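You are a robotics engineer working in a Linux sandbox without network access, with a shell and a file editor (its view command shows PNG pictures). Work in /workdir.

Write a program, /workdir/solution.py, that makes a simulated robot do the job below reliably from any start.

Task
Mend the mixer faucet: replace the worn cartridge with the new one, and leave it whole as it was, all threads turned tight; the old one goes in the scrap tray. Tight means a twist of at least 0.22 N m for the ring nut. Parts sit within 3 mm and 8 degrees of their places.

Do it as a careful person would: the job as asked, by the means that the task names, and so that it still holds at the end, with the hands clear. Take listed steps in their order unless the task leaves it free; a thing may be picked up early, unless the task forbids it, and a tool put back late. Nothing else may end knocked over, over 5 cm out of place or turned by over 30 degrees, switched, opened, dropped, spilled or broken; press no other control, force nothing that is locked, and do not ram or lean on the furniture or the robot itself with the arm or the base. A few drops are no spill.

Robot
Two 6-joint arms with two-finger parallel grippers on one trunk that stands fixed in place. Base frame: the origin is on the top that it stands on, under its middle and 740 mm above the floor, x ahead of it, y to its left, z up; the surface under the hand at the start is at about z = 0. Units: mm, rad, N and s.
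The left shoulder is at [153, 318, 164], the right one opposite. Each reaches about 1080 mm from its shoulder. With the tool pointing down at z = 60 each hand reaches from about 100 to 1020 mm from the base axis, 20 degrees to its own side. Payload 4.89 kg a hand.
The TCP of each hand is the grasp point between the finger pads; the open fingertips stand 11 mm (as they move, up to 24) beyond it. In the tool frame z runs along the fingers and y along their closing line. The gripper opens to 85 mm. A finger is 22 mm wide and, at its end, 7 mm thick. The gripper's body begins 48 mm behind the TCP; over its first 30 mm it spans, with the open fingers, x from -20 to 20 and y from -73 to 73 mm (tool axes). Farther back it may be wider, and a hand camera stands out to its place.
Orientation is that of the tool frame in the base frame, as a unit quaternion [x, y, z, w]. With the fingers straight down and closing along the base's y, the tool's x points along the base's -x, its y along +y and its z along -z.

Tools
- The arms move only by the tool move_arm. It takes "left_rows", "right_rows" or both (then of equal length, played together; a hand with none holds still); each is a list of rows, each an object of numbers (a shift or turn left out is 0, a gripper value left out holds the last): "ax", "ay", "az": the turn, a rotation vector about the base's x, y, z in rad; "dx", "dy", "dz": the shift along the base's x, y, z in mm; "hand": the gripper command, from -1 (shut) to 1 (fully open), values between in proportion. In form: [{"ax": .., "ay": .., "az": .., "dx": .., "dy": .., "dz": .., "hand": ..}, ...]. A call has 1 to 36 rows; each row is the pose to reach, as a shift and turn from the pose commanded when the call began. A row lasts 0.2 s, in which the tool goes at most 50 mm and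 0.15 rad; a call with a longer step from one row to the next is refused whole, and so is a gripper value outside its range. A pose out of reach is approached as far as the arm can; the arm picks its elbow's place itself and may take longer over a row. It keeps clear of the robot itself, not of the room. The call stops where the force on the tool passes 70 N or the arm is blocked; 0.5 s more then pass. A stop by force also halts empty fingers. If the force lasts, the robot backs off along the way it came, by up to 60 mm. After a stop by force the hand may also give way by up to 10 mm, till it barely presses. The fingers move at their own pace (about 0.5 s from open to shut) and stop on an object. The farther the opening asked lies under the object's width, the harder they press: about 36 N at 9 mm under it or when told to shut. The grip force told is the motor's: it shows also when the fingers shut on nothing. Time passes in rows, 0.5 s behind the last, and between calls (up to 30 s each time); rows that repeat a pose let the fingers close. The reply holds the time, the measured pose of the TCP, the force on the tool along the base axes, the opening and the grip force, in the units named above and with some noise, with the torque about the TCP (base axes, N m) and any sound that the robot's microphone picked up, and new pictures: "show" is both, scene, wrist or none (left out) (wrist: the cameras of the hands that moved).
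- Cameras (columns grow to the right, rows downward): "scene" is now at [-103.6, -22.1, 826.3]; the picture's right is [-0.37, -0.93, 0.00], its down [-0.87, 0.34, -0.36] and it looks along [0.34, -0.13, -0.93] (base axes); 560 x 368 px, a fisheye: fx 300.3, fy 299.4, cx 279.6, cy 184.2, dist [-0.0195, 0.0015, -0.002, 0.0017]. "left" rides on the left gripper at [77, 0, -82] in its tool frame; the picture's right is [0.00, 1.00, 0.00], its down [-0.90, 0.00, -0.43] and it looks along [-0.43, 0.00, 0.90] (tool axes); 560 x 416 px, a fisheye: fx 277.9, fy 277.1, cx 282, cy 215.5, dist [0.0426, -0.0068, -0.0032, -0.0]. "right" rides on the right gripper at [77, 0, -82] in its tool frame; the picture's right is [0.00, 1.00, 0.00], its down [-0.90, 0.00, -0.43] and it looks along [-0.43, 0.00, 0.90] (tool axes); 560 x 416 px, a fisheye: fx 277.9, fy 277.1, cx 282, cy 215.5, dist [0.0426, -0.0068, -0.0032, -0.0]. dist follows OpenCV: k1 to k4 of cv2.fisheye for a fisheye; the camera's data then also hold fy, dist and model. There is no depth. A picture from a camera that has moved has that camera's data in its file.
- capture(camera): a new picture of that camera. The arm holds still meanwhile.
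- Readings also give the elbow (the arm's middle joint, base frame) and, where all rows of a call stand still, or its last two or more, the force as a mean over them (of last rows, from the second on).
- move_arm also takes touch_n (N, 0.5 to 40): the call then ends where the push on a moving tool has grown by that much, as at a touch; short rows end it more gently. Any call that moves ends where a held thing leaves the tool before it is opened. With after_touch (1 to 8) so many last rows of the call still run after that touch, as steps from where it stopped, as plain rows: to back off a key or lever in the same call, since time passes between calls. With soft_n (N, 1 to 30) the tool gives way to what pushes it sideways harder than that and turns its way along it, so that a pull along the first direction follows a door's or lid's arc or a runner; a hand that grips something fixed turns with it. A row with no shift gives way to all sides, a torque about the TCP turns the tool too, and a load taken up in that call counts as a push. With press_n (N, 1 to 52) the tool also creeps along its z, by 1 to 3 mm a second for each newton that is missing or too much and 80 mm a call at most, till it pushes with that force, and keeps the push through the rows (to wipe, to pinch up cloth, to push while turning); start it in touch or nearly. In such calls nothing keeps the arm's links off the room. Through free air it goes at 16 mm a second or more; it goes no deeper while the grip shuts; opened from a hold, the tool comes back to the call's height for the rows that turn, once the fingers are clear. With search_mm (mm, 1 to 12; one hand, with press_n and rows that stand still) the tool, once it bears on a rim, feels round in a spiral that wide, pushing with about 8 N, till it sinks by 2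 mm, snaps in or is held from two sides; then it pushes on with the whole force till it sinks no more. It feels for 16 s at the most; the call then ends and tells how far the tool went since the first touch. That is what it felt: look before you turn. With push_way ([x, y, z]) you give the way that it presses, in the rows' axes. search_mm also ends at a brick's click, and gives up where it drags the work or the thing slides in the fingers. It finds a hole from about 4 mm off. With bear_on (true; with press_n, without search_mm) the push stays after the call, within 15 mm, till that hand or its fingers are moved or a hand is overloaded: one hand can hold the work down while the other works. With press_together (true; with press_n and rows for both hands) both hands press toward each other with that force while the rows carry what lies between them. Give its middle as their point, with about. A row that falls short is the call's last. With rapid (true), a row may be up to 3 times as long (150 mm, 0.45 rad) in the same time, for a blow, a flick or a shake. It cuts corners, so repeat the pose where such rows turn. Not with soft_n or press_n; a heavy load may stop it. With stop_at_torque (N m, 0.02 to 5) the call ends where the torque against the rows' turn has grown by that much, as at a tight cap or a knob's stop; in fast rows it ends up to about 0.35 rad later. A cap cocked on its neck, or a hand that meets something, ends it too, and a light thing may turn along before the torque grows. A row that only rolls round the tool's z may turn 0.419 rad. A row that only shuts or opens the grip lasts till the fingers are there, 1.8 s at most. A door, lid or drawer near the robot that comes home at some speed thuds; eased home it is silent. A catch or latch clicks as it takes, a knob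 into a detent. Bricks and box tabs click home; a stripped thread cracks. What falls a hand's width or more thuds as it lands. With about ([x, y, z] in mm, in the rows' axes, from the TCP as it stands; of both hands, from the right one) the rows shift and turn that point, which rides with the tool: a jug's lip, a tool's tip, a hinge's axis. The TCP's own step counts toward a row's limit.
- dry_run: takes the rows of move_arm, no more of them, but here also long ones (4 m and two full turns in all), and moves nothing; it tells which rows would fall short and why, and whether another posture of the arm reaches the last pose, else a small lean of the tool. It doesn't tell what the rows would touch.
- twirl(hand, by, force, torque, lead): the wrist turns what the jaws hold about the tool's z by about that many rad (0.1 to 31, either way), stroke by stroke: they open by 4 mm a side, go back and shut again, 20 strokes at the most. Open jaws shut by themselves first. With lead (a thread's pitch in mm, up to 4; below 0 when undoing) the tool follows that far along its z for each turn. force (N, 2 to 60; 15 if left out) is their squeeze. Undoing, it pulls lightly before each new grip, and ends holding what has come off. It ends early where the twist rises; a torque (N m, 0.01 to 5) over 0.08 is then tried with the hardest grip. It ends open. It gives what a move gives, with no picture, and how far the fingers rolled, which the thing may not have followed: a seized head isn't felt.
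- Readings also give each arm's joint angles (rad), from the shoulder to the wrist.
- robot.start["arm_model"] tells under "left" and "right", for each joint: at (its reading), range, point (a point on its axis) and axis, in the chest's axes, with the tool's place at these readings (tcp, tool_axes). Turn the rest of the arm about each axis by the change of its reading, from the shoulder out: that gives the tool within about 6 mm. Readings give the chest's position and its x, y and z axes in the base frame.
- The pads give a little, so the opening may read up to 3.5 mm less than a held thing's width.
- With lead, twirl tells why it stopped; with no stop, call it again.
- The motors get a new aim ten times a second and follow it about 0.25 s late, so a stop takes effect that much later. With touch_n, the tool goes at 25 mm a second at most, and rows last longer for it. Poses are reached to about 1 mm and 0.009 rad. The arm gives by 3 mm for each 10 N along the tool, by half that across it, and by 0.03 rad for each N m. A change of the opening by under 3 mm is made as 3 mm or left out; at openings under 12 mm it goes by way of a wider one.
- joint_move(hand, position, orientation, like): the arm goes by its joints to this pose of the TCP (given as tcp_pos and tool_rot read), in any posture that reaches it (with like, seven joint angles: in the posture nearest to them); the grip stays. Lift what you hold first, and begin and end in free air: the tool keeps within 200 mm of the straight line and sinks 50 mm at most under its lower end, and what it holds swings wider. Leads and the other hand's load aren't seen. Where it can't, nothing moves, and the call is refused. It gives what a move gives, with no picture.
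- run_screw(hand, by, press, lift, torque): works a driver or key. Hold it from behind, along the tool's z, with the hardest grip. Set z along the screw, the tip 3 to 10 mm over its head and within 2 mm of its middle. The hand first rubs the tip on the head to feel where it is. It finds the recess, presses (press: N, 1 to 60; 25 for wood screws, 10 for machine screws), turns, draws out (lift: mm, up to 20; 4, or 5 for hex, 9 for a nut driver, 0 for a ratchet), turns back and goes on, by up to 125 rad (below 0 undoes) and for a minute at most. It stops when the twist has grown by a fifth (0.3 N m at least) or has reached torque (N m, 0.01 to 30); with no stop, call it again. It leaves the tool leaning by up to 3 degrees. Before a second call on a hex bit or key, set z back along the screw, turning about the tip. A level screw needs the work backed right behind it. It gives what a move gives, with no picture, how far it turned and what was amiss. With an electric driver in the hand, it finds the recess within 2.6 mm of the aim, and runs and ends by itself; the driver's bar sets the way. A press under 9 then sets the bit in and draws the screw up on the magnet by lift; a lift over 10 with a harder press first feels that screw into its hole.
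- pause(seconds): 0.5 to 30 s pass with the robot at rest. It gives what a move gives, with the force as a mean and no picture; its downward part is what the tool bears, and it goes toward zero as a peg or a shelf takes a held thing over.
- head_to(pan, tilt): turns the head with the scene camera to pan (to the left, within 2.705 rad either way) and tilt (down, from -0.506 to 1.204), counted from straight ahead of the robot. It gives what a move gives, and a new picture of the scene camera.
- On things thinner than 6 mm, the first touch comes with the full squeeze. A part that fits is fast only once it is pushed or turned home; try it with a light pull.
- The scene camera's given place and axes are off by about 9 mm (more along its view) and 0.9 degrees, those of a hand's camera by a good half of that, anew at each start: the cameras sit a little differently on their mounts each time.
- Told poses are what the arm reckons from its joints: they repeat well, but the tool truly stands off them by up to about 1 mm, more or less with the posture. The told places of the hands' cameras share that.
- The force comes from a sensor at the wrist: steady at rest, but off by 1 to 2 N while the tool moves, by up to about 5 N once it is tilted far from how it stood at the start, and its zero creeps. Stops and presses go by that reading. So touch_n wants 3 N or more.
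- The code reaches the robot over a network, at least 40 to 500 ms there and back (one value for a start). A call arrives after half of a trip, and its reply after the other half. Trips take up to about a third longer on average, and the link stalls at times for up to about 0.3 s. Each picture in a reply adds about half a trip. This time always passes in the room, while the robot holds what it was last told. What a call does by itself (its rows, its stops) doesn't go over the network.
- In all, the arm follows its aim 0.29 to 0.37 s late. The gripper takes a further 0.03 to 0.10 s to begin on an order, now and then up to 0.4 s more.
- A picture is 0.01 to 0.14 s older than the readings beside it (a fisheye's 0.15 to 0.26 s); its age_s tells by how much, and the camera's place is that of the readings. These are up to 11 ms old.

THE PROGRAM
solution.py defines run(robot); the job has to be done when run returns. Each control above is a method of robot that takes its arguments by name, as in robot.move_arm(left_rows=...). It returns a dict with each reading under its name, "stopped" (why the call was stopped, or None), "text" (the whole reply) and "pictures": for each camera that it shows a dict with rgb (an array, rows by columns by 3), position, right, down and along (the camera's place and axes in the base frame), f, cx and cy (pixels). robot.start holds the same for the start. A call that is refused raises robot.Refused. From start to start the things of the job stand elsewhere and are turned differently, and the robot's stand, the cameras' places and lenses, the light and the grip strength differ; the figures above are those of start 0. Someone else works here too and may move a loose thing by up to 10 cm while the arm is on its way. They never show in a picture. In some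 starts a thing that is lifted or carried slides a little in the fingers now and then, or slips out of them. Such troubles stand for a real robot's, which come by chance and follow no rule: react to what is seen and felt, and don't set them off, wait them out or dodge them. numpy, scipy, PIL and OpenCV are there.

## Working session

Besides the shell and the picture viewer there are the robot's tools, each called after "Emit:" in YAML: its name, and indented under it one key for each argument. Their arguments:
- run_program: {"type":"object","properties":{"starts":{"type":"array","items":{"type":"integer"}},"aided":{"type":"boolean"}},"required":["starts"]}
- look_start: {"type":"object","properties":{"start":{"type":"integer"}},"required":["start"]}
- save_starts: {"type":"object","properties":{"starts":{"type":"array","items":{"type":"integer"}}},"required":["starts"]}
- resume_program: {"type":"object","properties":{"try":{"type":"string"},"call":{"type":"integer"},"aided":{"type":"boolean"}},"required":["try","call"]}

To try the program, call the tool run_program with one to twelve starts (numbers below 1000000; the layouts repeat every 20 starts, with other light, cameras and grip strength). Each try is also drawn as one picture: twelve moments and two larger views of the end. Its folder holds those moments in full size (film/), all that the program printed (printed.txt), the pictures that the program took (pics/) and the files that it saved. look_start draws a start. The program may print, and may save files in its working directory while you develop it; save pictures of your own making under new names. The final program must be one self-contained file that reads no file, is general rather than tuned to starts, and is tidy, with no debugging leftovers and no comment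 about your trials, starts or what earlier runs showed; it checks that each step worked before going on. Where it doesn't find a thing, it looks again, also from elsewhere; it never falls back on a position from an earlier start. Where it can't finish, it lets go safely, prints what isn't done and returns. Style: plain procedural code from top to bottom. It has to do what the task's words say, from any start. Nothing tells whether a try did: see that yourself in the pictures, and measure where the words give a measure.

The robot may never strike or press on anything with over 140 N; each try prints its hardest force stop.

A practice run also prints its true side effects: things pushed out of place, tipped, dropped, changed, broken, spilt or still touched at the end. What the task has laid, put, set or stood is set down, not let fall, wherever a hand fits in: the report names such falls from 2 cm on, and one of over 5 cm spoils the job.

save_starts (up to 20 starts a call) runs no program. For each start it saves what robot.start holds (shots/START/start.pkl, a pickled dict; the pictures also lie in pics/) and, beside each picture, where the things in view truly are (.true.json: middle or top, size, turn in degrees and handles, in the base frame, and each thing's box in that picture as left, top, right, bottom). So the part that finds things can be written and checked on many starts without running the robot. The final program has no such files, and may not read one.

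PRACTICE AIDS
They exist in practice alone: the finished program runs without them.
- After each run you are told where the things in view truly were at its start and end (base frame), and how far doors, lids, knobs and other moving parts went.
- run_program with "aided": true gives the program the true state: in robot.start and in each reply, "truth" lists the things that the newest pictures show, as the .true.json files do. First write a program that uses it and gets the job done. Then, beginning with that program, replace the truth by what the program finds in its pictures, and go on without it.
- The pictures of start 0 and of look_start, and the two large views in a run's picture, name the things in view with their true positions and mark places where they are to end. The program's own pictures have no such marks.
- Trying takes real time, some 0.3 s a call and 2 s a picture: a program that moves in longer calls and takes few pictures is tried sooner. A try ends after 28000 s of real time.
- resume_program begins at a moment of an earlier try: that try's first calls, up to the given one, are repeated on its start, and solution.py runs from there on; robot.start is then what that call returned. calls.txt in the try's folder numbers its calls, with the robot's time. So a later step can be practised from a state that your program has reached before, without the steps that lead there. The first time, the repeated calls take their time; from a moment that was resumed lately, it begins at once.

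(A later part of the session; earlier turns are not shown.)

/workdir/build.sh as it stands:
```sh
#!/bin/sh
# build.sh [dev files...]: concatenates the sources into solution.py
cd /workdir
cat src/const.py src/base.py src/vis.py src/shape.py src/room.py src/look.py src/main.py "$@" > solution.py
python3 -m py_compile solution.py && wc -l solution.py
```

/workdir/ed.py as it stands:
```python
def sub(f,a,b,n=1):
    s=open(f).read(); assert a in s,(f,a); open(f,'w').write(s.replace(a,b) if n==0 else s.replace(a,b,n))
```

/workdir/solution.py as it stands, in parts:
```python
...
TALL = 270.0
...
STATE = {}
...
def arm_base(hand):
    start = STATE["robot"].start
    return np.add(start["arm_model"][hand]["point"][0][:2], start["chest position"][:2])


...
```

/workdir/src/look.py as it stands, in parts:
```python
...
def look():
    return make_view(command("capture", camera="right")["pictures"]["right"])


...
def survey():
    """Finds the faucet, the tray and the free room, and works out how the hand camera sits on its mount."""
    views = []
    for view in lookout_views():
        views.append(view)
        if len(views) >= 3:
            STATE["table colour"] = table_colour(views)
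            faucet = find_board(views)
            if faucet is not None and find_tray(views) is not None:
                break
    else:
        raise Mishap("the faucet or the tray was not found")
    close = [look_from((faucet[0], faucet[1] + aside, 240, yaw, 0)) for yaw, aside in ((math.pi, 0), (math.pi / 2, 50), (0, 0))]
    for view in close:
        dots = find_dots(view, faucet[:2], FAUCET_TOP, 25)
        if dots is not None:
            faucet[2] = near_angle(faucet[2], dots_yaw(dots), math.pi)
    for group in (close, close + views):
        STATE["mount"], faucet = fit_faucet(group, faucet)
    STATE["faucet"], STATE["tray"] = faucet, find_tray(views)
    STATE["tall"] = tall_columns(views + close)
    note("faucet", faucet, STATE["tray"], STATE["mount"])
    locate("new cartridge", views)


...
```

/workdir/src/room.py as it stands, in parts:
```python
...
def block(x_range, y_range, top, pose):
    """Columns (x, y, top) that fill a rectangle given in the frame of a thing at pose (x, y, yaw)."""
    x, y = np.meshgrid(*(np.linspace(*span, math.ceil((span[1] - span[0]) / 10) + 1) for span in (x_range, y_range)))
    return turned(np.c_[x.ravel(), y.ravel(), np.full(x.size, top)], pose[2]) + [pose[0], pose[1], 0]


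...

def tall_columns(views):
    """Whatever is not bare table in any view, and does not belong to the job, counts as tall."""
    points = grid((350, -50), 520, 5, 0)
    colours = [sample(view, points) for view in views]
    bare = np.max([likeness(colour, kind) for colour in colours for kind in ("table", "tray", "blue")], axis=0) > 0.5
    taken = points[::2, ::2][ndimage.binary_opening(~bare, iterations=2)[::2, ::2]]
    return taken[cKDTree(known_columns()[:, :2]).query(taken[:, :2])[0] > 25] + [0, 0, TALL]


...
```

```bash
cd /workdir && cat src/main.py
```

```text
# ---------------------------------------------------------------- loose parts

def hand_pose(grip):
    point = in_room(grip.thing, [0, 0, grip.hold]) + [0, 0, 10 * abs(grip.tilt)]
    return pose_around(point, grip.yaw, grip.tilt, grip.width)


def carried(grip, place, floor, yaw):
    """The same grip with the part at another place and the hand at another yaw."""
    thing = grip.thing._replace(x=place[0], y=place[1], floor=floor, yaw=grip.thing.yaw + yaw - grip.yaw)
    return grip._replace(thing=thing, yaw=yaw)


def best_grip(grips):
    return grips[best_pose([hand_pose(grip) for grip in grips], spread(grips[0].width), grips[0].thing.name)]


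def grip_period(thing):
    """The angle between the yaws at which the hand can take this part."""
    if is_round(thing):
        return math.pi / 12
    return math.pi / 2 if thing.name == "new cartridge" and thing.stance == "upright" else math.pi


def choose_grip(thing):
    name, height = thing.name, height_of(thing.name)
    if thing.stance == "upright":
        hold, width = FITS[name].hold, FITS[name].width
    elif name == "lever":
        hold, width = height / 2, diameter_of(name) if thing.stance == "inverted" else height
    else:
        hold, width = height - 16 if thing.stance == "inverted" else 16, diameter_of(name)
    yaws = hand_yaws((thing.x, thing.y), thing.yaw, grip_period(thing))
    return best_grip([Grip(thing, yaw, tilt, hold, width) for tilt in (0, 0.35, -0.35) for yaw in yaws])


def suits_faucet(grip):
    return grip.thing.stance == "upright" and grip.tilt == 0


def approach(name):
    """Brings the open hand over a loose part and looks again, till the part is where the hand expects it."""
    for _ in range(5):
        grip = choose_grip(STATE["loose"][name])
        thing = grip.thing
        travel(at_height(hand_pose(grip), HOVER_Z + thing.floor), opening=spread(grip.width))
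        if not sight(name, (thing.x, thing.y)):
            locate(name)
            continue
        seen = STATE["loose"][name]
        yaw = near_angle(seen.yaw, grip.yaw, grip_period(seen))
        if seen.stance == thing.stance and math.dist(seen[1:3], thing[1:3]) < 8 and abs(yaw - grip.yaw) < 0.5:
            return grip._replace(thing=seen, yaw=yaw)
    raise Mishap("the %s does not keep its place" % name)


def centre_in_fingers(grip):
    """Grips once more at right angles, where there is room, so that the part stands on the hand's axis."""
    turn = math.copysign(math.pi / 2, wrist_middle(here()) - grip.yaw)
    poses = [hand_pose(grip._replace(yaw=grip.yaw + share * turn)) for share in (0.33, 0.67, 1)]
    columns = all_columns(grip.thing.name)
    if min(clearance(pose, spread(grip.width), columns) for pose in poses) < 5 or not reachable(*poses):
        return grip
    poses[-1][:2] = here()[:2]
    set_fingers(spread(grip.width))
    if not (move(poses[-1]) and squeeze(grip.width)):
        raise Mishap("the fingers missed the " + grip.thing.name)
    return grip._replace(yaw=grip.yaw + turn)


def pick_up(name):
    grip = approach(name)
    pose = hand_pose(grip)
    move(at_height(pose, here()[2] - 8))
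    if not (descend(pose[2]) and squeeze(grip.width)):
        raise Mishap("the fingers missed the " + name)
    if suits_faucet(grip) and name in ("new cartridge", "ring nut", "dome"):
        grip = centre_in_fingers(grip)
    if name == "new cartridge" and grip.thing.stance == "upright":
        across_flats = reading("opening") < grip.width
        grip = grip._replace(thing=grip.thing._replace(yaw=grip.yaw + (0 if across_flats else math.pi / 2)))
    del STATE["loose"][name]
    STATE["grip"] = grip
    lifted = at_height(here(), pose[2] + 10)
    clear = lifted.copy()
    clear[:2] *= np.clip(130 / math.hypot(*pose[:2]), 1, 1 + 25 / math.hypot(*pose[:2]))
    if not (move(lifted, clear, at_height(clear, HOVER_Z + grip.thing.floor)) and holds(grip.width)):
        raise Mishap("the %s slipped out of the fingers" % name)
    return grip


def let_go():
    STATE["grip"] = None
    ease()
    set_fingers(spread(reading("opening")))


def touch_down(z):
    """Lowers the held part till it rests, at about this height of the hand; False if that is much higher."""
    descend(z - 6, touch=4)
    if here()[2] > z + 3:
        descend(z - 6, touch=4)
    note("touch down", here()[2] - z)
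    return here()[2] < z + 14


def set_down(grip):
    """Carries the held part to the place that this grip names and stands it there."""
    pose, thing = hand_pose(grip), grip.thing
    travel(at_height(pose, pose[2] + 35))
    if not holds(grip.width):
        raise Mishap("the %s slipped out of the fingers" % thing.name)
    if not touch_down(pose[2]):
        STATE["taken"].append(part_columns(thing))
        raise Mishap("something is in the way of the " + thing.name)
    STATE["loose"][thing.name] = thing


def leave(name):
    """Lets go of a part that has been set down and looks how it rests."""
    thing = STATE["loose"][name]
    let_go()
    rise(HOVER_Z)
    if abs(here()[4]) > 0.5 or not sight(name, (thing.x, thing.y)):
        locate(name)


def put_away():
    """Sets the held part down as it is: the worn cartridge in the tray, any other on the table."""
    grip = STATE["grip"]
    name = grip.thing.name
    if name == "worn cartridge":
        locate_tray()
        places = turned([(0, shift, 0) for shift in (0, 25, -25)], STATE["tray"][2])[:, :2] + STATE["tray"][:2]
    else:
        places = free_spots(grip.thing)[:1]
    along_spout = STATE["faucet"][2] + grip.yaw - grip.thing.yaw
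    set_down(best_grip([carried(grip, place, floor_at(place), yaw) for place in places
                        for yaw in hand_yaws(place, along_spout, 2 * math.pi if name == "lever" else math.pi / 12)]))
    leave(name)


def swing(point, yaw, width, tilt):
    """Tilts the hand about a point between its fingers."""
    return move(*(pose_around(point, yaw, angle, width) for angle in np.linspace(here()[4], tilt, 7)))


def tipping_site(grip):
    """This grip at a free place where the hand and the wrist have room to lean far over."""
    columns = all_columns(grip.thing.name)
    for place in free_spots(grip.thing)[::3]:
        poses = [pose_around([*place, 16], wrist_middle(place), tilt, grip.width) for tilt in TIPPING_TILTS]
        if min(clearance(pose, spread(grip.width), columns, WRIST_BALLS) for pose in poses) > 15:
            if reachable(*route(poses[0]), poses[1]):
                return carried(grip, place, 0.0, wrist_middle(place))
    raise Mishap("there is no room to stand the %s up" % grip.thing.name)


def stand_up():
    """Stands a fallen round part on its foot, a quarter turn at a time, each by tilting the hand that holds it."""
    grip = tipping_site(STATE["grip"])
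    set_down(grip)
    thing, yaw, width = grip.thing, grip.yaw, grip.width
    top_toward_camera = thing.stance == "inverted" or math.cos(yaw - thing.yaw) > 0
    first, last = TIPPING_TILTS if top_toward_camera else TIPPING_TILTS[::-1]
    x, y, height = in_room(thing, [0, 0, grip.hold])
    for next_height in [width / 2] * (thing.stance == "inverted") + [16]:
        STATE["grip"] = None
        ease()
        set_fingers(width + 10)
        swing([x, y, height + 5], yaw, width, first)
        if not (descend(pose_around([x, y, height], yaw, first, width)[2]) and squeeze(width)):
            raise Mishap("the fingers missed the " + thing.name)
        if not swing([x, y, 45], yaw, width, last):
            raise Mishap("the %s slipped out of the fingers" % thing.name)
        touch_down(pose_around([x, y, next_height], yaw, last, width)[2])
        height = next_height
    leave(thing.name)


def turn_lever_over():
    """The left hand takes the fallen lever by its handle and rolls it upright; the right one takes it back."""
    grip = STATE["grip"]
    heading = math.atan2(*(HANDOVER[:2] - arm_base("left"))[::-1])
    grip = carried(grip, HANDOVER, HANDOVER[2], hand_yaws(HANDOVER, heading + grip.yaw - grip.thing.yaw, 2 * math.pi)[0])
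    travel(hand_pose(grip))
    handle = in_room(grip.thing, [-78, 0, 19.5])
    level = Rotation.from_euler("z", heading)
    side = 1 if grip.thing.stance == "right side" else -1
    jaws = Rotation.from_euler("x", side * math.pi / 2) * orientation(0, -math.pi / 2)
    fallen, camera_down, upright = level * STANCES[grip.thing.stance] * jaws, orientation(heading, -math.pi / 2), level * jaws
    back = np.array([0, 0, finger_reach(7) - 10])
    try:
        for place in (*LEFT_PARKING[::-1], LEFT_WAITING):
            move_left(place, opening=50)
        move_left(handle - camera_down.apply(back + [0, 0, 70]), camera_down)
        move_left(handle - fallen.apply(back + [0, 0, 70]), fallen)
        move_left(handle - fallen.apply(back), fallen)
        command("move_arm", left_rows=[row(opening=0)])
        note("left holds", reading("opening", "left"))
        if not holds(7, "left"):
            raise Mishap("the left hand missed the lever")
        STATE["grip"] = None
        set_fingers(80)
        rise(here()[2] + 65)
        for rotation in (camera_down, upright):
            move_left(handle - rotation.apply(back), rotation)
        x, y, floor = handle - level.apply([-78, 0, 19.5])
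        grip = Grip(Thing("lever", x, y, floor, heading, "upright"), grip.yaw, 0, FITS["lever"].hold, FITS["lever"].width)
        move(at_height(hand_pose(grip), here()[2]))
        if not (descend(hand_pose(grip)[2]) and squeeze(grip.width)):
            raise Mishap("the right hand missed the lever")
        STATE["grip"] = grip
    finally:
        command("move_arm", left_rows=[row(opening=50)])
        rotation = Rotation.from_quat(reading("tool_rot", "left"))
        move_left(reading("tcp_pos", "left") - rotation.apply([0, 0, 70]), rotation)
        move_left(reading("tcp_pos", "left"), camera_down)
        move_left(LEFT_WAITING)
        park_left_hand()


def fetch(name):
    """Takes a loose part in the grip that suits the faucet; a fallen or hemmed-in part is first stood in the open."""
    for _ in range(4):
        grip = pick_up(name)
        if suits_faucet(grip):
            return grip
        if grip.thing.stance == "upright":
            put_away()
        elif name == "lever":
            turn_lever_over()
            put_away()
        else:
            stand_up()
    raise Mishap("the %s would not stand" % name)


# ---------------------------------------------------------------- parts on the faucet

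def seated_grip(name, turn=0.0, period=math.pi, above=0.0):
    """The grip on a part that sits on the faucet, or so much above its seat; the hand is turned against the part."""
    (x, y, heading), fit = STATE["faucet"], FITS[name]
    yaw = hand_yaws((x, y), heading + turn, period)[0]
    return Grip(Thing(name, x, y, fit.seat + above, yaw - turn, "upright"), yaw, 0, fit.hold, fit.width)


def feel_top(name, force=0.0):
    """Bears on the part's top with the fingertips and tells how much higher it is than when seated."""
    fit = FITS[name]
    pose = at_height(hand_pose(seated_grip(name)), fit.seat + height_of(name) + finger_reach(fit.probe))
    travel(at_height(pose, CARRY_Z - 10), opening=fit.probe)
    descend(pose[2] - 8, touch=4)
    if here()[2] > pose[2] - 6:
        push(max(force, 6))
    above = here()[2] - pose[2]
    note("top", name, above)
    ease()
    rise(CARRY_Z)
    return above


def take_hold(grip):
    """Grips a part on the faucet from above; False if it is not there."""
    pose = hand_pose(grip)
    travel(at_height(pose, CARRY_Z - 20), opening=spread(grip.width))
    return descend(pose[2]) and squeeze(grip.width)


def regrip_nut(yaw):
    """Opens, turns the hand to this yaw and grips the ring nut again."""
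    width = FITS["ring nut"].width
    set_fingers(width + 14)
    roll(yaw - here()[3], step=0.4)
    move([*STATE["faucet"][:2], *here()[2:4], 0])
    if not squeeze(width):
        raise Mishap("the fingers missed the ring nut")


def feel_axis():
    """The jaws draw the hand onto the tight ring nut, which tells the faucet's axis along their line."""
    for turn in (math.pi / 2, 0):
        regrip_nut(wrist_middle(here()) - STROKE / 2 + turn)
        line = np.array([-math.sin(here()[3]), math.cos(here()[3])])
        STATE["faucet"][:2] += line * np.clip(line @ (here()[:2] - STATE["faucet"][:2]), -3, 3)
        note("axis", STATE["faucet"])


def unscrew():
    """Turns the ring nut stroke by stroke till a light pull lifts it."""
    for _ in range(8):
        regrip_nut(wrist_middle(here()) - STROKE / 2)
        roll(STROKE, THREAD_PITCH * STROKE / (2 * math.pi), step=0.25)
        height = here()[2]
        nudge((0, 0, 3.5))
        if here()[2] > height + 1.5:
            return
        nudge((0, 0, -3.5))
    raise Mishap("the ring nut does not come free")


def screw_tight():
    """Turns the ring nut down till the twist rises, then on in small steps till it is tight."""
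    move(at_height(here(), hand_pose(seated_grip("ring nut", above=4.5))[2]))
    for _ in range(8):
        regrip_nut(wrist_middle(here()) + STROKE / 2)
        if not roll(-STROKE, press_n=4, stop_at_torque=0.12):
            for _ in range(16):
                roll(-0.02)
                if reading("torque")[2] > TIGHT_TORQUE:
                    note("tight", reading("torque")[2])
                    return let_go()
        ease()
    raise Mishap("the ring nut does not get tight")


def lower_on(grip):
    """Puts the held part on the faucet and lets go of it there."""
    name = grip.thing.name
    fit, period = FITS[name], {"lever": 2 * math.pi, "new cartridge": math.pi}.get(name, math.pi / 12)
    pose = hand_pose(seated_grip(name, grip.yaw - grip.thing.yaw, period))
    travel(at_height(pose, pose[2] + fit.entry - fit.seat + 12))
    if not holds(grip.width):
        raise Mishap("the %s slipped out of the fingers" % name)
    descend(pose[2] - 2, touch=4)
    note("touch", name, here()[2] - pose[2])
    if here()[2] > pose[2] + fit.caught:
        press(max(fit.guide, 8), search_mm=4)
        note("search", name, here()[2] - pose[2])
    press(fit.guide, soft_n=2)
    note("press", name, here()[2] - pose[2])
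    if here()[2] > pose[2] + fit.caught + 3 or not holds(grip.width):
        raise Mishap("the %s does not go on" % name)
    let_go()


# ---------------------------------------------------------------- the steps of the job

def take_off(name):
    """Takes a part off the faucet and puts it away; one that is no longer there is looked for."""
    if name in STATE["loose"]:
        return locate(name)
    untouched = name in STATE["untouched"]
    STATE["untouched"].discard(name)
    above = 0.0 if untouched else feel_top(name)
    grip = seated_grip(name, period=2 * math.pi if name == "lever" else math.pi, above=max(above, 0.0))
    if above < -5 or not take_hold(grip):
        free_hand()
        return locate(name)
    if name == "ring nut":
        if untouched:
            feel_axis()
        unscrew()
    STATE["grip"] = grip = grip._replace(yaw=here()[3] if name == "ring nut" else grip.yaw)
    if not (move(at_height(here(), here()[2] + 25), step=3.0) and move(at_height(here(), CARRY_Z), step=20.0)
            and holds(grip.width)):
        raise Mishap("the %s slipped out of the fingers" % name)
    put_away()


def scrap(name):
    """Sees to it that the worn cartridge is in the tray."""
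    if name in STATE["loose"]:
        locate_tray()
    take_off(name)
    if STATE["loose"][name].floor != TRAY_FLOOR:
        pick_up(name)
        put_away()
    if STATE["loose"][name].floor != TRAY_FLOOR:
        raise Mishap("the %s is not in the tray" % name)


def put_on(name):
    """Fits a loose part, makes it fast and feels whether it sits at its height."""
    if name not in STATE["loose"]:
        take_off(name)
    lower_on(fetch(name))
    if name == "ring nut":
        screw_tight()
    if abs(feel_top(name, FITS[name].home)) > 2:
        raise Mishap("the %s is not seated" % name)


def free_hand():
    """Sets down what the hand still holds, and lifts it clear."""
    grip = STATE["grip"]
    if grip and holds(grip.width):
        ease()
        rise(HOVER_Z)
        put_away()
    else:
        let_go()
    rise(CARRY_Z)


def attempt(step, *arguments):
    """Does a step, and after a mishap again from the state that it left."""
    for tries_left in range(4, -1, -1):
        try:
            if tries_left < 4:
                free_hand()
            return step(*arguments)
        except Mishap as mishap:
            note("MISHAP", mishap)
            if not tries_left:
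                raise
            print("Trying again:", mishap)


def run(robot):
    STATE.update(robot=robot, reply=robot.start, mount=np.zeros(6), tall=np.array([[0, 0, TALL]]), taken=[], loose={},
                 grip=None, untouched={"lever", "dome", "ring nut", "worn cartridge"})
    steps = [("move the left hand aside", park_left_hand), ("find the things", survey)]
    steps += [("take off the " + name, take_off, name) for name in ("lever", "dome", "ring nut")]
    steps += [("scrap the worn cartridge", scrap, "worn cartridge")]
    steps += [("fit the " + name, put_on, name) for name in ("new cartridge", "ring nut", "dome", "lever")]
    steps += [("check the tray", scrap, "worn cartridge")]
    try:
        while steps:
            attempt(*steps[0][1:])
            note("DONE", steps[0][0])
            steps.pop(0)
        print("The faucet is mended.")
    except Mishap as mishap:
        print("Stopped, as %s. Not done: %s." % (mishap, ", ".join(step[0] for step in steps)))
    try:
        attempt(free_hand)
        rise(LOOKOUT_Z)
    except Mishap as mishap:
        print("The hand is not clear, as %s." % mishap)
```

```bash
cd /workdir && cat ed.py && cat > /tmp/p.py <<'EOF'
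import sys; sys.path.insert(0,'/workdir')
from ed import sub
sub('src/room.py','''def tall_columns(views):''','''def robot_columns():
    """The feet of the arms, and the trunk's foot with the plate that stands out over it."""
    feet = [block((-85, 85), (-85, 85), TALL, (*arm_base(hand), 0)) for hand in ("left", "right")]
    return np.concatenate([*feet, block((-40, 40), (-40, 40), TALL, (0, 0, 0)), block((40, 70), (-26, 26), 110, (0, 0, 0))])


def tall_columns(views):''')
sub('src/look.py','''    STATE["tall"] = tall_columns(views + close)''','''    STATE["tall"] = np.concatenate([robot_columns(), tall_columns(views + close)])''')
sub('src/main.py','''    STATE.update(robot=robot, reply=robot.start, mount=np.zeros(6), tall=np.array([[0, 0, TALL]]), taken=[], loose={},
                 grip=None, untouched={"lever", "dome", "ring nut", "worn cartridge"})
''','''    STATE.update(robot=robot, reply=robot.start, mount=np.zeros(6), taken=[], loose={}, grip=None,
                 untouched={"lever", "dome", "ring nut", "worn cartridge"})
    STATE["tall"] = robot_columns()
''')
EOF
python3 /tmp/p.py && ./build.sh src/dev.py && python3 -c "import ast;ast.parse(open('solution.py').read())" && wc -l solution.py
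```

```text
def sub(f,a,b,n=1):
    s=open(f).read(); assert a in s,(f,a); open(f,'w').write(s.replace(a,b) if n==0 else s.replace(a,b,n))
1282 solution.py
1282 solution.py
```

Emit:
run_program:
  starts: [0,1,17,18]
  aided: true

```text
start 0: the program ran to its end; ended at 885 s after 432 calls; force stops 0; side effects: mx lever is still touched; picture: runs/017_start0/film.png
truly, at the start (base frame, mm): new cartridge middle [98.0, 8.0, 36.0], turned -36.0 degrees; faucet lever middle [232.0, 180.0, 156.0], turned -90.0 degrees; faucet dome middle [270.0, 180.0, 124.0], turned -90.0 degrees; scrap top [300.0, -20.0, 4.0], turned -90.0 degrees; scrap tray middle [300.0, -20.0, 11.0], turned -90.0 degrees; leaflet middle [556.0, 459.0, 133.0], turned -99.0 degrees
truly, at the end (base frame, mm): new cartridge middle [382.0, 128.0, 17.0], turned -17.0 degrees; faucet lever middle [365.0, 401.0, 379.0], turned -20.0 degrees; ring nut middle [270.0, 180.0, 121.0], turned -52.0 degrees; faucet dome middle [270.0, 180.0, 124.0], turned 172.0 degrees; worn cartridge middle [301.0, -20.0, 40.0], turned -104.0 degrees; scrap top [300.0, -20.0, 4.0], turned -90.0 degrees; leaflet middle [556.0, 459.0, 133.0], turned -99.0 degrees
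Trying again: the dome is not seated
Trying again: the dome is not seated
Trying again: the dome is not seated
Trying again: the hand was stopped on its way, or lost what it held
Trying again: the lever is not seated
Trying again: the hand was stopped on its way, or lost what it held
Trying again: the hand has no room at the lever
Trying again: the hand has no room at the lever
Stopped, as the hand has no room at the lever. Not done: fit the lever, check the tray.
Trying again: the hand has no room at the lever
Trying again: the hand has no room at the lever
Trying again: the hand has no room at the lever
Trying again: the hand has no room at the lever
The hand is not clear, as the hand has no room at the lever.

start 1: the program ran to its end; ended at 527 s after 249 calls; force stops 0; side effects: none; picture: runs/017_start1/film.png
truly, at the start (base frame, mm): new cartridge middle [95.0, -2.0, 36.0], turned -102.0 degrees; faucet lever middle [332.0, 130.0, 156.0], turned -90.0 degrees; faucet dome middle [370.0, 130.0, 124.0], turned -90.0 degrees; scrap top [400.0, -70.0, 4.0], turned -90.0 degrees; leaflet middle [662.0, 187.0, 133.0], turned -97.0 degrees; scrap tray middle [400.0, -70.0, 11.0], turned -90.0 degrees
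truly, at the end (base frame, mm): new cartridge middle [380.0, 141.0, 138.0], turned -52.0 degrees; faucet lever middle [222.0, -129.0, 13.0], turned -90.0 degrees; ring nut middle [541.0, -140.0, 8.0], turned -38.0 degrees; faucet dome middle [240.0, -20.0, 19.0], turned -89.0 degrees; worn cartridge middle [399.0, -70.0, 40.0], turned -115.0 degrees; scrap top [400.0, -70.0, 4.0], turned -90.0 degrees
Trying again: the new cartridge is not seated
Trying again: the new cartridge was not found
Trying again: the new cartridge was not found
Trying again: the new cartridge was not found
Stopped, as the new cartridge was not found. Not done: fit the new cartridge, fit the ring nut, fit the dome, fit the lever, check the tray.

start 17: the program ran to its end; ended at 895 s after 474 calls; force stops 0; side effects: none; picture: runs/017_start17/film.png
truly, at the start (base frame, mm): new cartridge middle [54.0, 127.0, 36.0], turned -110.0 degrees; faucet lever middle [182.0, 180.0, 156.0], turned -90.0 degrees; faucet dome middle [220.0, 180.0, 124.0], turned -90.0 degrees; scrap top [177.0, -11.0, 4.0], turned -85.0 degrees; leaflet middle [461.0, 480.0, 133.0], turned -99.0 degrees
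truly, at the end (base frame, mm): new cartridge middle [220.0, 180.0, 126.0], turned -90.0 degrees; faucet lever middle [411.0, 141.0, 13.0], turned -90.0 degrees; ring nut middle [220.0, 180.0, 121.0], turned -36.0 degrees; faucet dome middle [340.0, 8.0, 19.0], turned -169.0 degrees; worn cartridge middle [175.0, -11.0, 40.0], turned -105.0 degrees; scrap top [177.0, -11.0, 4.0], turned -85.0 degrees; scrap tray middle [177.0, -11.0, 11.0], turned -85.0 degrees
Trying again: the new cartridge is not seated
Trying again: the hand was stopped on its way, or lost what it held
Trying again: the new cartridge is not seated
Trying again: the ring nut slipped out of the fingers
Trying again: the dome is not seated
Trying again: the dome is not seated
Trying again: the fingers missed the dome
Trying again: the dome is not seated
Stopped, as the dome slipped out of the fingers. Not done: fit the dome, fit the lever, check the tray.

start 18: the program ran to its end; ended at 982 s after 495 calls; force stops 1, the hardest at 70 N; side effects: none; picture: runs/017_start18/film.png
truly, at the start (base frame, mm): new cartridge middle [154.0, -267.0, 36.0], turned -119.0 degrees; faucet lever middle [282.0, -20.0, 156.0], turned -90.0 degrees; faucet dome middle [320.0, -20.0, 124.0], turned -90.0 degrees; scrap top [350.0, -220.0, 4.0], turned -90.0 degrees; leaflet middle [571.0, 81.0, 133.0], turned -75.0 degrees
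truly, at the end (base frame, mm): new cartridge middle [320.0, -20.0, 126.0], turned -91.0 degrees; faucet lever middle [281.0, 160.0, 13.0], turned -90.0 degrees; ring nut middle [320.0, -20.0, 121.0], turned 56.0 degrees; faucet dome middle [320.0, -20.0, 125.0], turned -74.0 degrees; worn cartridge middle [351.0, -220.0, 40.0], turned -135.0 degrees; scrap top [350.0, -220.0, 4.0], turned -90.0 degrees; leaflet middle [571.0, 81.0, 133.0], turned -75.0 degrees
Trying again: something is in the way of the dome
Trying again: the ring nut does not go on
Trying again: the hand was stopped on its way, or lost what it held
Trying again: the dome is not seated
Trying again: the dome is not seated
Trying again: the dome is not seated
Trying again: the hand was stopped on its way, or lost what it held
Stopped, as the dome is not seated. Not done: fit the dome, fit the lever, check the tray.
```

```bash
cd /workdir; grep -n '##' runs/017_start1/log.txt | cut -c1-170 | head -60
```

```text
5:## DONE move the left hand aside
21:## faucet [370.57 129.97 -0.00] [402.00 -71.00 -0.05] [-4.08 -4.54 8.53 -0.00 0.01 0.01]
22:## candidate new cartridge 0.77 [95.50 -3.00 0.00 -3.40 upright]
26:## sight new cartridge [[0.87 96.00 -3.00 0.00 -0.28 upright]]
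27:## DONE find the things
36:## touch down 0.68
40:## sight lever [[0.89 260.46 -129.15 0.00 0.00 upright]]
41:## DONE take off the lever
50:## touch down 0.73
54:## sight dome [[0.86 241.00 -20.00 0.00 0.00 upright]]
55:## DONE take off the dome
64:## axis [370.50 129.59 -0.00]
70:## axis [369.96 129.68 -0.00]
104:## touch down 1.09
108:## sight ring nut [[0.87 542.50 -141.50 0.00 0.00 upright]]
109:## DONE take off the ring nut
120:## touch down 0.70
124:## sight worn cartridge [[0.86 399.50 -70.50 4.00 0.00 upright]]
125:## DONE scrap the worn cartridge
129:## sight new cartridge [[0.84 97.00 -3.00 0.00 -0.26 upright]]
136:## touch new cartridge 34.75
138:## search new cartridge -0.35
140:## press new cartridge -0.45
148:## top new cartridge 28.33
152:## MISHAP the new cartridge is not seated
157:## top new cartridge -3.57
184:## MISHAP the new cartridge was not found
190:## top new cartridge -4.27
217:## MISHAP the new cartridge was not found
222:## top new cartridge -3.97
249:## MISHAP the new cartridge was not found
254:## top new cartridge -3.77
281:## MISHAP the new cartridge was not found
```

```bash
cd /workdir && grep -n '##' runs/017_start0/log.txt | cut -c1-150 | head -90
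```

```text
5:## DONE move the left hand aside
21:## faucet [269.90 179.16 -0.00] [300.00 -20.00 0.00] [3.65 -3.18 3.04 0.00 -0.00 0.00]
22:## candidate new cartridge 0.74 [97.50 8.50 0.00 -2.02 upright]
26:## sight new cartridge [[0.84 98.00 7.50 0.00 -2.36 upright]]
27:## DONE find the things
36:## touch down 0.78
40:## sight lever [[0.90 500.90 119.49 0.00 0.00 upright]]
41:## DONE take off the lever
50:## touch down -0.17
54:## sight dome [[0.89 451.00 0.00 0.00 0.00 upright]]
55:## DONE take off the dome
64:## axis [269.89 179.90 -0.00]
69:## axis [270.00 179.90 -0.00]
103:## touch down -0.21
107:## sight ring nut [[0.87 440.50 -121.00 0.00 0.00 upright]]
108:## DONE take off the ring nut
119:## touch down 1.00
123:## sight worn cartridge [[0.86 300.50 -20.50 4.00 0.00 upright]]
124:## DONE scrap the worn cartridge
128:## sight new cartridge [[0.87 98.00 8.00 0.00 -2.15 upright]]
135:## touch new cartridge 30.85
137:## search new cartridge 0.35
139:## press new cartridge 0.35
148:## top new cartridge -1.77
151:## DONE fit the new cartridge
155:## sight ring nut [[0.87 440.50 -121.00 0.00 0.00 upright]]
166:## touch ring nut 4.39
168:## press ring nut 4.39
227:## tight 0.43
232:## top ring nut 0.70
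235:## DONE fit the ring nut
239:## sight dome [[0.79 447.50 1.00 0.00 0.00 upright]]
250:## touch dome 29.93
252:## search dome 6.83
254:## press dome 5.53
263:## top dome -39.20
267:## MISHAP the dome is not seated
272:## top dome 1.00
283:## touch down -0.47
287:## sight dome [[0.88 452.00 -0.50 0.00 0.00 upright]]
291:## sight dome [[0.88 452.00 -0.50 0.00 0.00 upright]]
302:## touch dome 28.33
304:## search dome 7.13
306:## press dome 6.83
311:## top dome -8.20
313:## MISHAP the dome is not seated
318:## top dome 0.90
329:## touch down -0.47
333:## sight dome [[0.87 451.00 0.00 0.00 0.00 upright]]
337:## sight dome [[0.88 451.00 -0.50 0.00 0.00 upright]]
348:## touch dome 0.93
350:## press dome 0.73
355:## top dome -7.80
357:## MISHAP the dome is not seated
362:## top dome 0.90
373:## touch down -0.47
377:## sight dome [[0.77 448.00 1.00 0.00 0.00 upright]]
381:## sight dome [[0.80 448.50 0.50 0.00 0.00 upright]]
392:## touch dome 22.13
394:## search dome 1.23
396:## press dome -0.07
400:## MISHAP the hand was stopped on its way, or lost what it held
405:## top dome 1.00
417:## touch down 4.33
421:## sight dome [[0.89 450.00 0.00 0.00 0.00 upright]]
425:## sight dome [[0.88 449.50 0.00 0.00 0.00 upright]]
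436:## touch dome 1.33
438:## press dome 0.23
447:## top dome -0.70
451:## DONE fit the dome
455:## sight lever [[0.90 502.05 119.71 0.00 0.03 upright]]
462:## touch lever -1.62
464:## press lever -1.82
469:## top lever -8.07
471:## MISHAP the lever is not seated
475:## top lever -8.47
482:## candidate lever 0.85 [351.00 365.50 0.00 -1.94 inverted]
492:## sight lever [[0.92 352.00 365.00 0.00 -1.93 inverted]]
498:## sight lever [[0.91 351.50 364.50 0.00 -1.93 inverted]]
504:## MISHAP the hand was stopped on its way, or lost what it held
506:## MISHAP the hand has no room at the lever
508:## MISHAP the hand has no room at the lever
510:## MISHAP the hand has no room at the lever
512:## MISHAP the hand has no room at the lever
514:## MISHAP the hand has no room at the lever
516:## MISHAP the hand has no room at the lever
518:## MISHAP the hand has no room at the lever
520:## MISHAP the hand has no room at the lever
```

```bash
cd /workdir && sed -n 129,160p runs/017_start1/log.txt | cut -c1-260
```

```text
## sight new cartridge [[0.84 97.00 -3.00 0.00 -0.26 upright]]
110 put_on>fetch>pick_up>move t=236.6 [97.3, -3.2, 112.3] y165.1 t0.0 F[0.3, -0.7, 0.1] Tz0.01 op32.4 
111 fetch>pick_up>descend>move t=239.1 [97.5, -2.9, 79.1] y165.1 t0.1 F[0.3, -0.5, -0.1] Tz0.00 op32.4 
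112 fetch>pick_up>squeeze>set_fingers t=240.4 [97.5, -2.9, 79.1] y165.1 t0.1 F[0.5, -0.6, 0.4] Tz0.01 op8.9 
113 put_on>fetch>pick_up>move t=242.2 [121.9, -3.9, 120.5] y165.1 t0.0 F[0.4, -0.7, -0.7] Tz-0.02 op8.9 
114 put_on>lower_on>travel>move t=245.9 [370.2, 130.0, 218.2] y179.7 t-0.0 F[0.3, -0.7, -0.4] Tz0.00 op8.9 
115 put_on>lower_on>descend>move t=247.8 [370.2, 129.7, 204.2] y179.7 t-0.0 F[0.7, -0.9, 0.9] Tz0.01 op8.9 ["stopped in row 5 (right hand): the force on the tool changed by as much as was asked; the commanded pose now lies on the row's line, as far along as th
## touch new cartridge 34.75
116 put_on>lower_on>press t=256.7 [372.5, 129.9, 169.1] y180.2 t0.2 F[0.1, -0.6, 0.5] Tz0.00 op8.9 ['the right tool went since the first touch: [2.2, 0.1, -34.9]', 'stopped in row 10 (right hand): it sank and bears again, or is held from two sides; the command
## search new cartridge -0.35
117 put_on>lower_on>press t=259.6 [372.5, 130.0, 169.0] y180.2 t0.1 F[-1.1, -0.8, 15.2] Tz0.00 op8.9 
## press new cartridge -0.45
118 lower_on>let_go>ease>nudge t=260.9 [372.5, 130.0, 169.0] y180.2 t0.1 F[0.7, 1.3, 4.1] Tz0.01 op8.9 
119 put_on>lower_on>let_go>set_fingers t=262.7 [372.5, 130.0, 169.0] y180.2 t0.1 F[0.4, -0.7, 0.3] Tz0.02 op30.7 
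120 put_on>feel_top>travel>move t=265.0 [368.8, 128.7, 223.0] y180.3 t-0.3 F[0.1, -0.4, -0.8] Tz0.02 op8.9 
121 put_on>feel_top>descend>move t=266.6 [369.6, 128.9, 215.3] y180.1 t-0.3 F[1.2, 0.3, 0.6] Tz0.01 op8.9 ["stopped in row 4 (right hand): the force on the tool changed by as much as was asked; the commanded pose now lies on the row's line, as far along as the
122 put_on>feel_top>push>move t=268.7 [369.4, 129.8, 214.9] y180.1 t-0.3 F[0.0, 0.8, 14.9] Tz-0.01 op8.9 
123 put_on>feel_top>push>move t=270.5 [370.3, 129.8, 214.6] y180.1 t-0.3 F[1.2, -1.0, 18.6] Tz0.01 op8.9 
124 put_on>feel_top>push>move t=272.0 [370.8, 129.8, 214.5] y180.1 t-0.1 F[2.3, 1.0, 23.0] Tz0.00 op8.9 
## top new cartridge 28.33
125 put_on>feel_top>ease>nudge t=273.3 [370.7, 129.8, 214.5] y180.1 t-0.1 F[2.1, -0.5, 10.2] Tz0.00 op8.9 
126 put_on>feel_top>rise>move t=274.7 [369.3, 128.5, 230.6] y180.1 t-0.3 F[0.8, -0.6, -1.1] Tz-0.02 op8.9 
127 put_on>feel_top>rise>move t=276.0 [369.2, 128.5, 234.5] y180.1 t-0.3 F[0.3, -0.3, -1.0] Tz-0.02 op8.9 
## MISHAP the new cartridge is not seated
128 free_hand>let_go>set_fingers t=277.3 [369.2, 128.6, 234.4] y180.1 t-0.3 F[0.2, -0.5, -0.7] Tz-0.02 op30.7 
129 take_off>feel_top>travel>move t=278.9 [369.6, 129.7, 225.5] y180.1 t0.3 F[0.1, -0.4, -0.3] Tz0.00 op0.0 
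130 take_off>feel_top>descend>move t=282.0 [370.2, 130.4, 182.6] y180.1 t0.3 F[0.4, -0.3, 0.4] Tz0.01 op0.0 ["stopped in row 11 (right hand): the force on the tool changed by as much as was asked; the commanded pose now lies on the row's line, as far along as 
131 take_off>feel_top>push>move t=283.5 [370.1, 130.5, 182.6] y180.1 t0.3 F[0.0, -0.8, 4.3] Tz0.00 op0.0 
## top new cartridge -3.57
132 take_off>feel_top>ease>nudge t=284.9 [370.1, 130.5, 182.6] y180.1 t0.3 F[0.8, -0.6, 0.1] Tz0.01 op0.0 
133 take_off>feel_top>rise>move t=286.4 [370.1, 130.2, 234.5] y180.1 t0.3 F[0.5, -0.2, -0.4] Tz-0.03 op0.0 
134 take_off>take_hold>travel>move t=287.9 [369.9, 130.2, 214.9] y180.1 t0.1 F[0.3, -0.4, 0.2] Tz0.01 op32.9 
```

```bash
cd /workdir && sed -n '140,150p;247,274p' runs/017_start0/log.txt | cut -c1-260
```

```text
117 lower_on>let_go>ease>nudge t=253.6 [270.0, 179.9, 169.8] y180.0 t-0.1 F[0.0, 1.5, 5.5] Tz-0.04 op8.8 
118 put_on>lower_on>let_go>set_fingers t=255.3 [270.0, 179.9, 169.7] y180.0 t-0.1 F[-0.3, 0.2, -0.4] Tz0.00 op30.7 
119 put_on>feel_top>travel>move t=257.2 [269.7, 178.5, 222.8] y180.0 t-0.3 F[-0.2, 0.2, -1.3] Tz-0.01 op9.1 
120 put_on>feel_top>descend>move t=259.1 [269.8, 178.8, 204.8] y180.0 t-0.0 F[0.3, 0.9, -5.1] Tz0.01 op8.8 ["stopped in row 5 (right hand): the force on the tool changed by as much as was asked; the commanded pose now lies on the row's line, as far along as th
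121 put_on>feel_top>push>move t=261.5 [270.0, 178.8, 201.7] y180.0 t-0.1 F[-0.2, -0.1, 5.3] Tz0.00 op8.8 
122 put_on>feel_top>push>move t=263.4 [269.7, 179.1, 195.9] y180.0 t-0.0 F[-0.3, -0.3, 5.5] Tz-0.02 op8.8 
123 put_on>feel_top>push>move t=265.3 [269.8, 178.9, 190.1] y180.0 t-0.0 F[0.1, 0.7, 5.5] Tz-0.01 op8.8 
124 put_on>feel_top>push>move t=267.2 [269.8, 178.9, 184.4] y180.0 t-0.0 F[-0.1, 1.7, 5.5] Tz-0.02 op8.8 
## top new cartridge -1.77
125 put_on>feel_top>ease>nudge t=268.5 [270.0, 179.2, 184.3] y180.0 t-0.2 F[-0.2, 0.6, 2.9] Tz-0.02 op8.8 
126 put_on>feel_top>rise>move t=270.0 [269.8, 178.8, 233.7] y180.0 t-0.2 F[0.0, -0.1, -1.0] Tz0.00 op8.8 
215 put_on>fetch>pick_up>move t=438.7 [447.6, 0.8, 120.3] y60.0 t0.0 F[0.2, 0.2, -0.9] Tz-0.01 op53.6 
216 put_on>lower_on>travel>move t=442.4 [270.3, 180.1, 196.4] y60.0 t-0.1 F[0.2, -0.2, -0.8] Tz-0.02 op53.6 
217 put_on>lower_on>descend>move t=445.2 [270.3, 179.6, 157.8] y60.0 t-0.1 F[0.2, 0.2, -1.2] Tz-0.02 op53.6 ["stopped in row 10 (right hand): the force on the tool changed by as much as was asked; the commanded pose now lies on the row's line, as far along as 
## touch dome 29.93
218 put_on>lower_on>press t=451.9 [269.2, 179.3, 134.7] y59.2 t-0.3 F[0.9, 0.6, 0.2] Tz-0.01 op53.6 ['the right tool went since the first touch: [-0.9, -0.4, 0.1]', 'stopped in row 10 (right hand): it sank and bears again, or is held from two sides; the comman
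## search dome 6.83
219 put_on>lower_on>press t=454.8 [269.7, 179.4, 133.4] y59.2 t-0.5 F[0.1, 0.0, 9.8] Tz-0.02 op53.6 ['heard: snap']
## press dome 5.53
220 lower_on>let_go>ease>nudge t=456.1 [269.7, 179.4, 133.4] y59.2 t-0.5 F[0.8, 1.4, 5.6] Tz0.00 op53.6 
221 put_on>lower_on>let_go>set_fingers t=457.8 [269.7, 179.4, 133.3] y59.2 t-0.5 F[0.4, 0.2, -0.8] Tz-0.02 op75.5 
222 put_on>feel_top>travel>move t=461.4 [269.4, 178.5, 222.8] y-0.0 t-0.1 F[0.1, -0.1, -1.1] Tz-0.01 op53.6 ['heard: pop']
223 put_on>feel_top>descend>move t=464.9 [269.5, 179.3, 165.1] y0.1 t-0.1 F[0.4, 0.2, -1.2] Tz-0.04 op53.6 ["stopped in row 14 (right hand): the force on the tool changed by as much as was asked; the commanded pose now lies on the row's line, as far along as t
224 put_on>feel_top>push>move t=468.0 [269.3, 179.7, 150.6] y0.1 t-0.1 F[-0.2, 0.3, -1.1] Tz-0.02 op53.6 
225 put_on>feel_top>push>move t=471.1 [269.3, 179.3, 143.1] y0.1 t-0.2 F[-2.9, 0.7, 12.4] Tz-0.02 op53.6 
226 put_on>feel_top>push>move t=473.6 [269.8, 179.8, 134.5] y0.1 t-0.2 F[-0.6, -0.4, 15.3] Tz0.03 op53.6 ['heard: snap']
227 put_on>feel_top>push>move t=476.1 [269.9, 179.8, 127.7] y0.2 t-0.3 F[-2.1, -3.0, 20.7] Tz0.00 op53.6 
## top dome -39.20
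228 put_on>feel_top>ease>nudge t=477.4 [269.9, 179.8, 127.7] y0.2 t-0.3 F[-0.3, 0.6, 7.5] Tz0.01 op53.6 
229 put_on>feel_top>rise>move t=479.1 [269.5, 178.1, 231.7] y0.1 t0.0 F[0.2, -0.1, -1.5] Tz-0.03 op53.6 ['heard: pop']
230 put_on>feel_top>rise>move t=480.4 [269.7, 178.3, 234.4] y0.1 t-0.1 F[0.3, 0.1, -1.2] Tz-0.05 op53.6 
## MISHAP the dome is not seated
231 free_hand>let_go>set_fingers t=481.7 [269.7, 178.4, 234.3] y0.1 t-0.1 F[0.4, 0.1, -1.2] Tz-0.04 op75.5 ['heard: thud']
232 take_off>feel_top>travel>move t=483.4 [269.3, 180.3, 225.2] y0.1 t-0.2 F[0.5, 0.2, -0.7] Tz-0.03 op27.2 
233 take_off>feel_top>descend>move t=487.1 [269.8, 180.5, 168.0] y0.1 t-0.2 F[0.3, 0.3, 0.4] Tz-0.02 op27.2 ["stopped in row 14 (right hand): the force on the tool changed by as much as was asked; the commanded pose now lies on the row's line, as far along as 
234 take_off>feel_top>push>move t=488.6 [269.8, 180.4, 167.9] y-0.3 t-0.1 F[0.3, -0.1, 4.0] Tz-0.02 op27.2 
## top dome 1.00
235 take_off>feel_top>ease>nudge t=489.9 [269.9, 180.4, 168.0] y-0.3 t-0.1 F[0.5, -0.1, 2.1] Tz-0.03 op27.2 
236 take_off>feel_top>rise>move t=491.3 [269.6, 180.2, 234.5] y-0.3 t-0.2 F[0.2, 0.1, -1.3] Tz-0.04 op27.2 
```

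View /workdir/runs/017_start1/film.png

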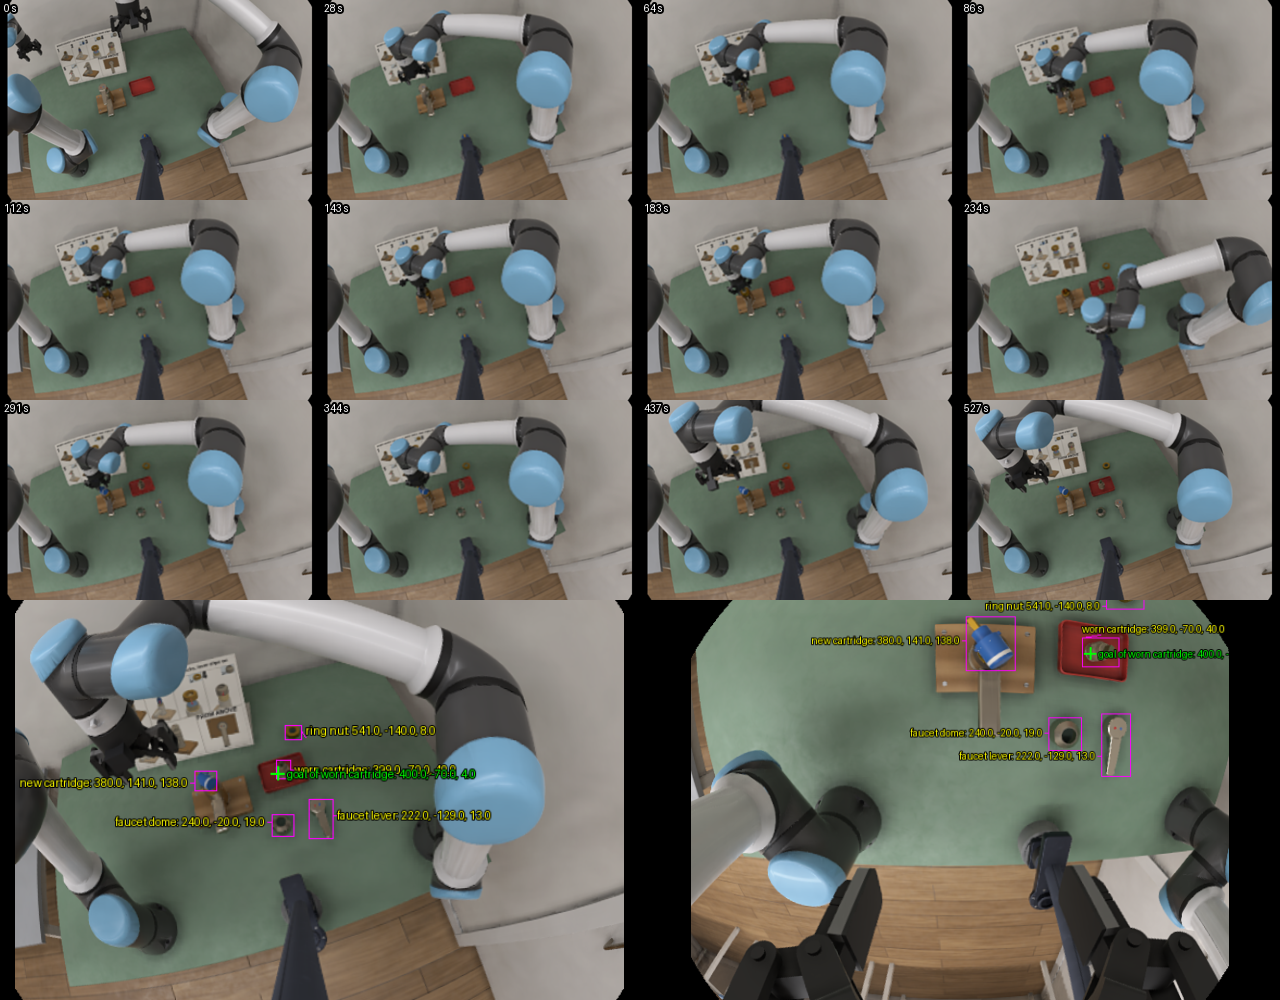

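```bash
cd /workdir && sed -n '482,512p' runs/017_start0/log.txt | cut -c1-330
```

```text
## candidate lever 0.85 [351.00 365.50 0.00 -1.94 inverted]
406 locate>inspect>best_pose>reachable right hand would fall short: row 3, 4, 5 (row 3: joint 3 at its end (1 is at the shoulder); short by 89.0 mm and 0.0 rad
407 locate>inspect>best_pose>reachable right hand would fall short: row 3, 4, 5 (row 3: the arm would meet the other arm; short by 100.0 mm and 0.0 rad; no cle
408 locate>inspect>best_pose>reachable right hand would fall short: row 4, 5, 6 (row 4: joint 3 at its end (1 is at the shoulder); short by 87.0 mm and 0.0 rad
409 locate>inspect>best_pose>reachable right hand would fall short: row 3, 4, 5 (row 3: joint 3 at its end (1 is at the shoulder); short by 89.0 mm and 0.0 rad
410 locate>inspect>best_pose>reachable right hand would fall short: row 3, 4, 5 (row 3: the arm would meet the other arm; short by 100.0 mm and 0.0 rad; no cle
411 locate>inspect>best_pose>reachable right hand would fall short: row 3, 4, 5 (row 3: the arm would meet the other arm; short by 181.0 mm and 0.0 rad; no cle
412 locate>inspect>best_pose>reachable every row is in reach
413 locate>inspect>travel>move t=864.5 [351.4, 285.5, 200.3] y89.7 t-0.2 F[0.7, -0.5, -0.9] Tz-0.02 op85.1 
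414 locate>inspect>sight>look TRUTH newcart [382.0, 128.0, 17.0] -17.0/90; faucleve [365.0, 402.0, 13.0] -20.0/180; ringnut [270.0, 180.0, 121.0] -52.0/0; faucdome [270.0, 180.0, 124.0] 172.0/0; worncart [301.0, -20.0, 40.0] -104.0/0; scratray [300.0, -20.0, 11.0] -90.0/0
## sight lever [[0.92 352.00 365.00 0.00 -1.93 inverted]]
415 choose_grip>best_grip>best_pose>reachable right hand would fall short: row 4, 5 (row 4: the arm would meet the other arm; short by 24.0 mm and 0.0 rad; another po
416 choose_grip>best_grip>best_pose>reachable right hand would fall short: row 3, 4, 5, 6 (row 3: the arm would meet the other arm; short by 20.0 mm and 0.349 rad; no
417 choose_grip>best_grip>best_pose>reachable every row is in reach
418 pick_up>approach>travel>move t=869.3 [350.1, 360.8, 119.4] y69.9 t-20.1 F[0.9, -0.4, -0.7] Tz0.07 op68.5 
419 pick_up>approach>sight>look TRUTH newcart [382.0, 128.0, 17.0] -17.0/90; faucleve [365.0, 402.0, 13.0] -20.0/180; faucdome [270.0, 180.0, 124.0] 172.0/0; scratray [300.0, -20.0, 11.0] -90.0/0
## sight lever [[0.91 351.50 364.50 0.00 -1.93 inverted]]
420 put_on>fetch>pick_up>move t=871.4 [350.0, 360.8, 111.7] y69.4 t-20.1 F[0.6, -0.7, -0.6] Tz0.07 op68.5 
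421 fetch>pick_up>descend>move t=875.9 [350.1, 361.0, 26.8] y69.4 t-20.1 F[0.6, -0.4, -0.8] Tz0.07 op68.5 
422 fetch>pick_up>squeeze>set_fingers t=877.4 [350.1, 360.9, 27.0] y69.4 t-20.1 F[0.3, -0.4, 0.1] Tz0.07 op46.1 
423 put_on>fetch>pick_up>move t=879.3 [349.8, 361.1, 119.6] y69.4 t-20.2 F[0.9, -0.6, -2.1] Tz0.06 op46.1 
424 fetch>turn_lever_over>travel>move t=881.5 [350.3, 360.6, 394.0] y69.3 t-20.0 F[1.1, -0.6, -2.3] Tz0.08 op46.1 ['right hand out of reach, approached as far as the arm can: row 7 (row 7: the arm would meet the other arm; short by 4.0 mm and 0.0 rad)']
## MISHAP the hand was stopped on its way, or lost what it held
425 put_away>best_grip>best_pose>reachable right hand would fall short: row 3 (row 3: joint 3 at its end (1 is at the shoulder); short by 7.0 mm and 0.14 rad; anot
## MISHAP the hand has no room at the lever
426 put_away>best_grip>best_pose>reachable right hand would fall short: row 3 (row 3: joint 3 at its end (1 is at the shoulder); short by 7.0 mm and 0.14 rad; anot
## MISHAP the hand has no room at the lever
427 put_away>best_grip>best_pose>reachable right hand would fall short: row 3 (row 3: joint 3 at its end (1 is at the shoulder); short by 7.0 mm and 0.14 rad; anot
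## MISHAP the hand has no room at the lever
428 put_away>best_grip>best_pose>reachable right hand would fall short: row 3 (row 3: joint 3 at its end (1 is at the shoulder); short by 7.0 mm and 0.14 rad; anot
## MISHAP the hand has no room at the lever
```

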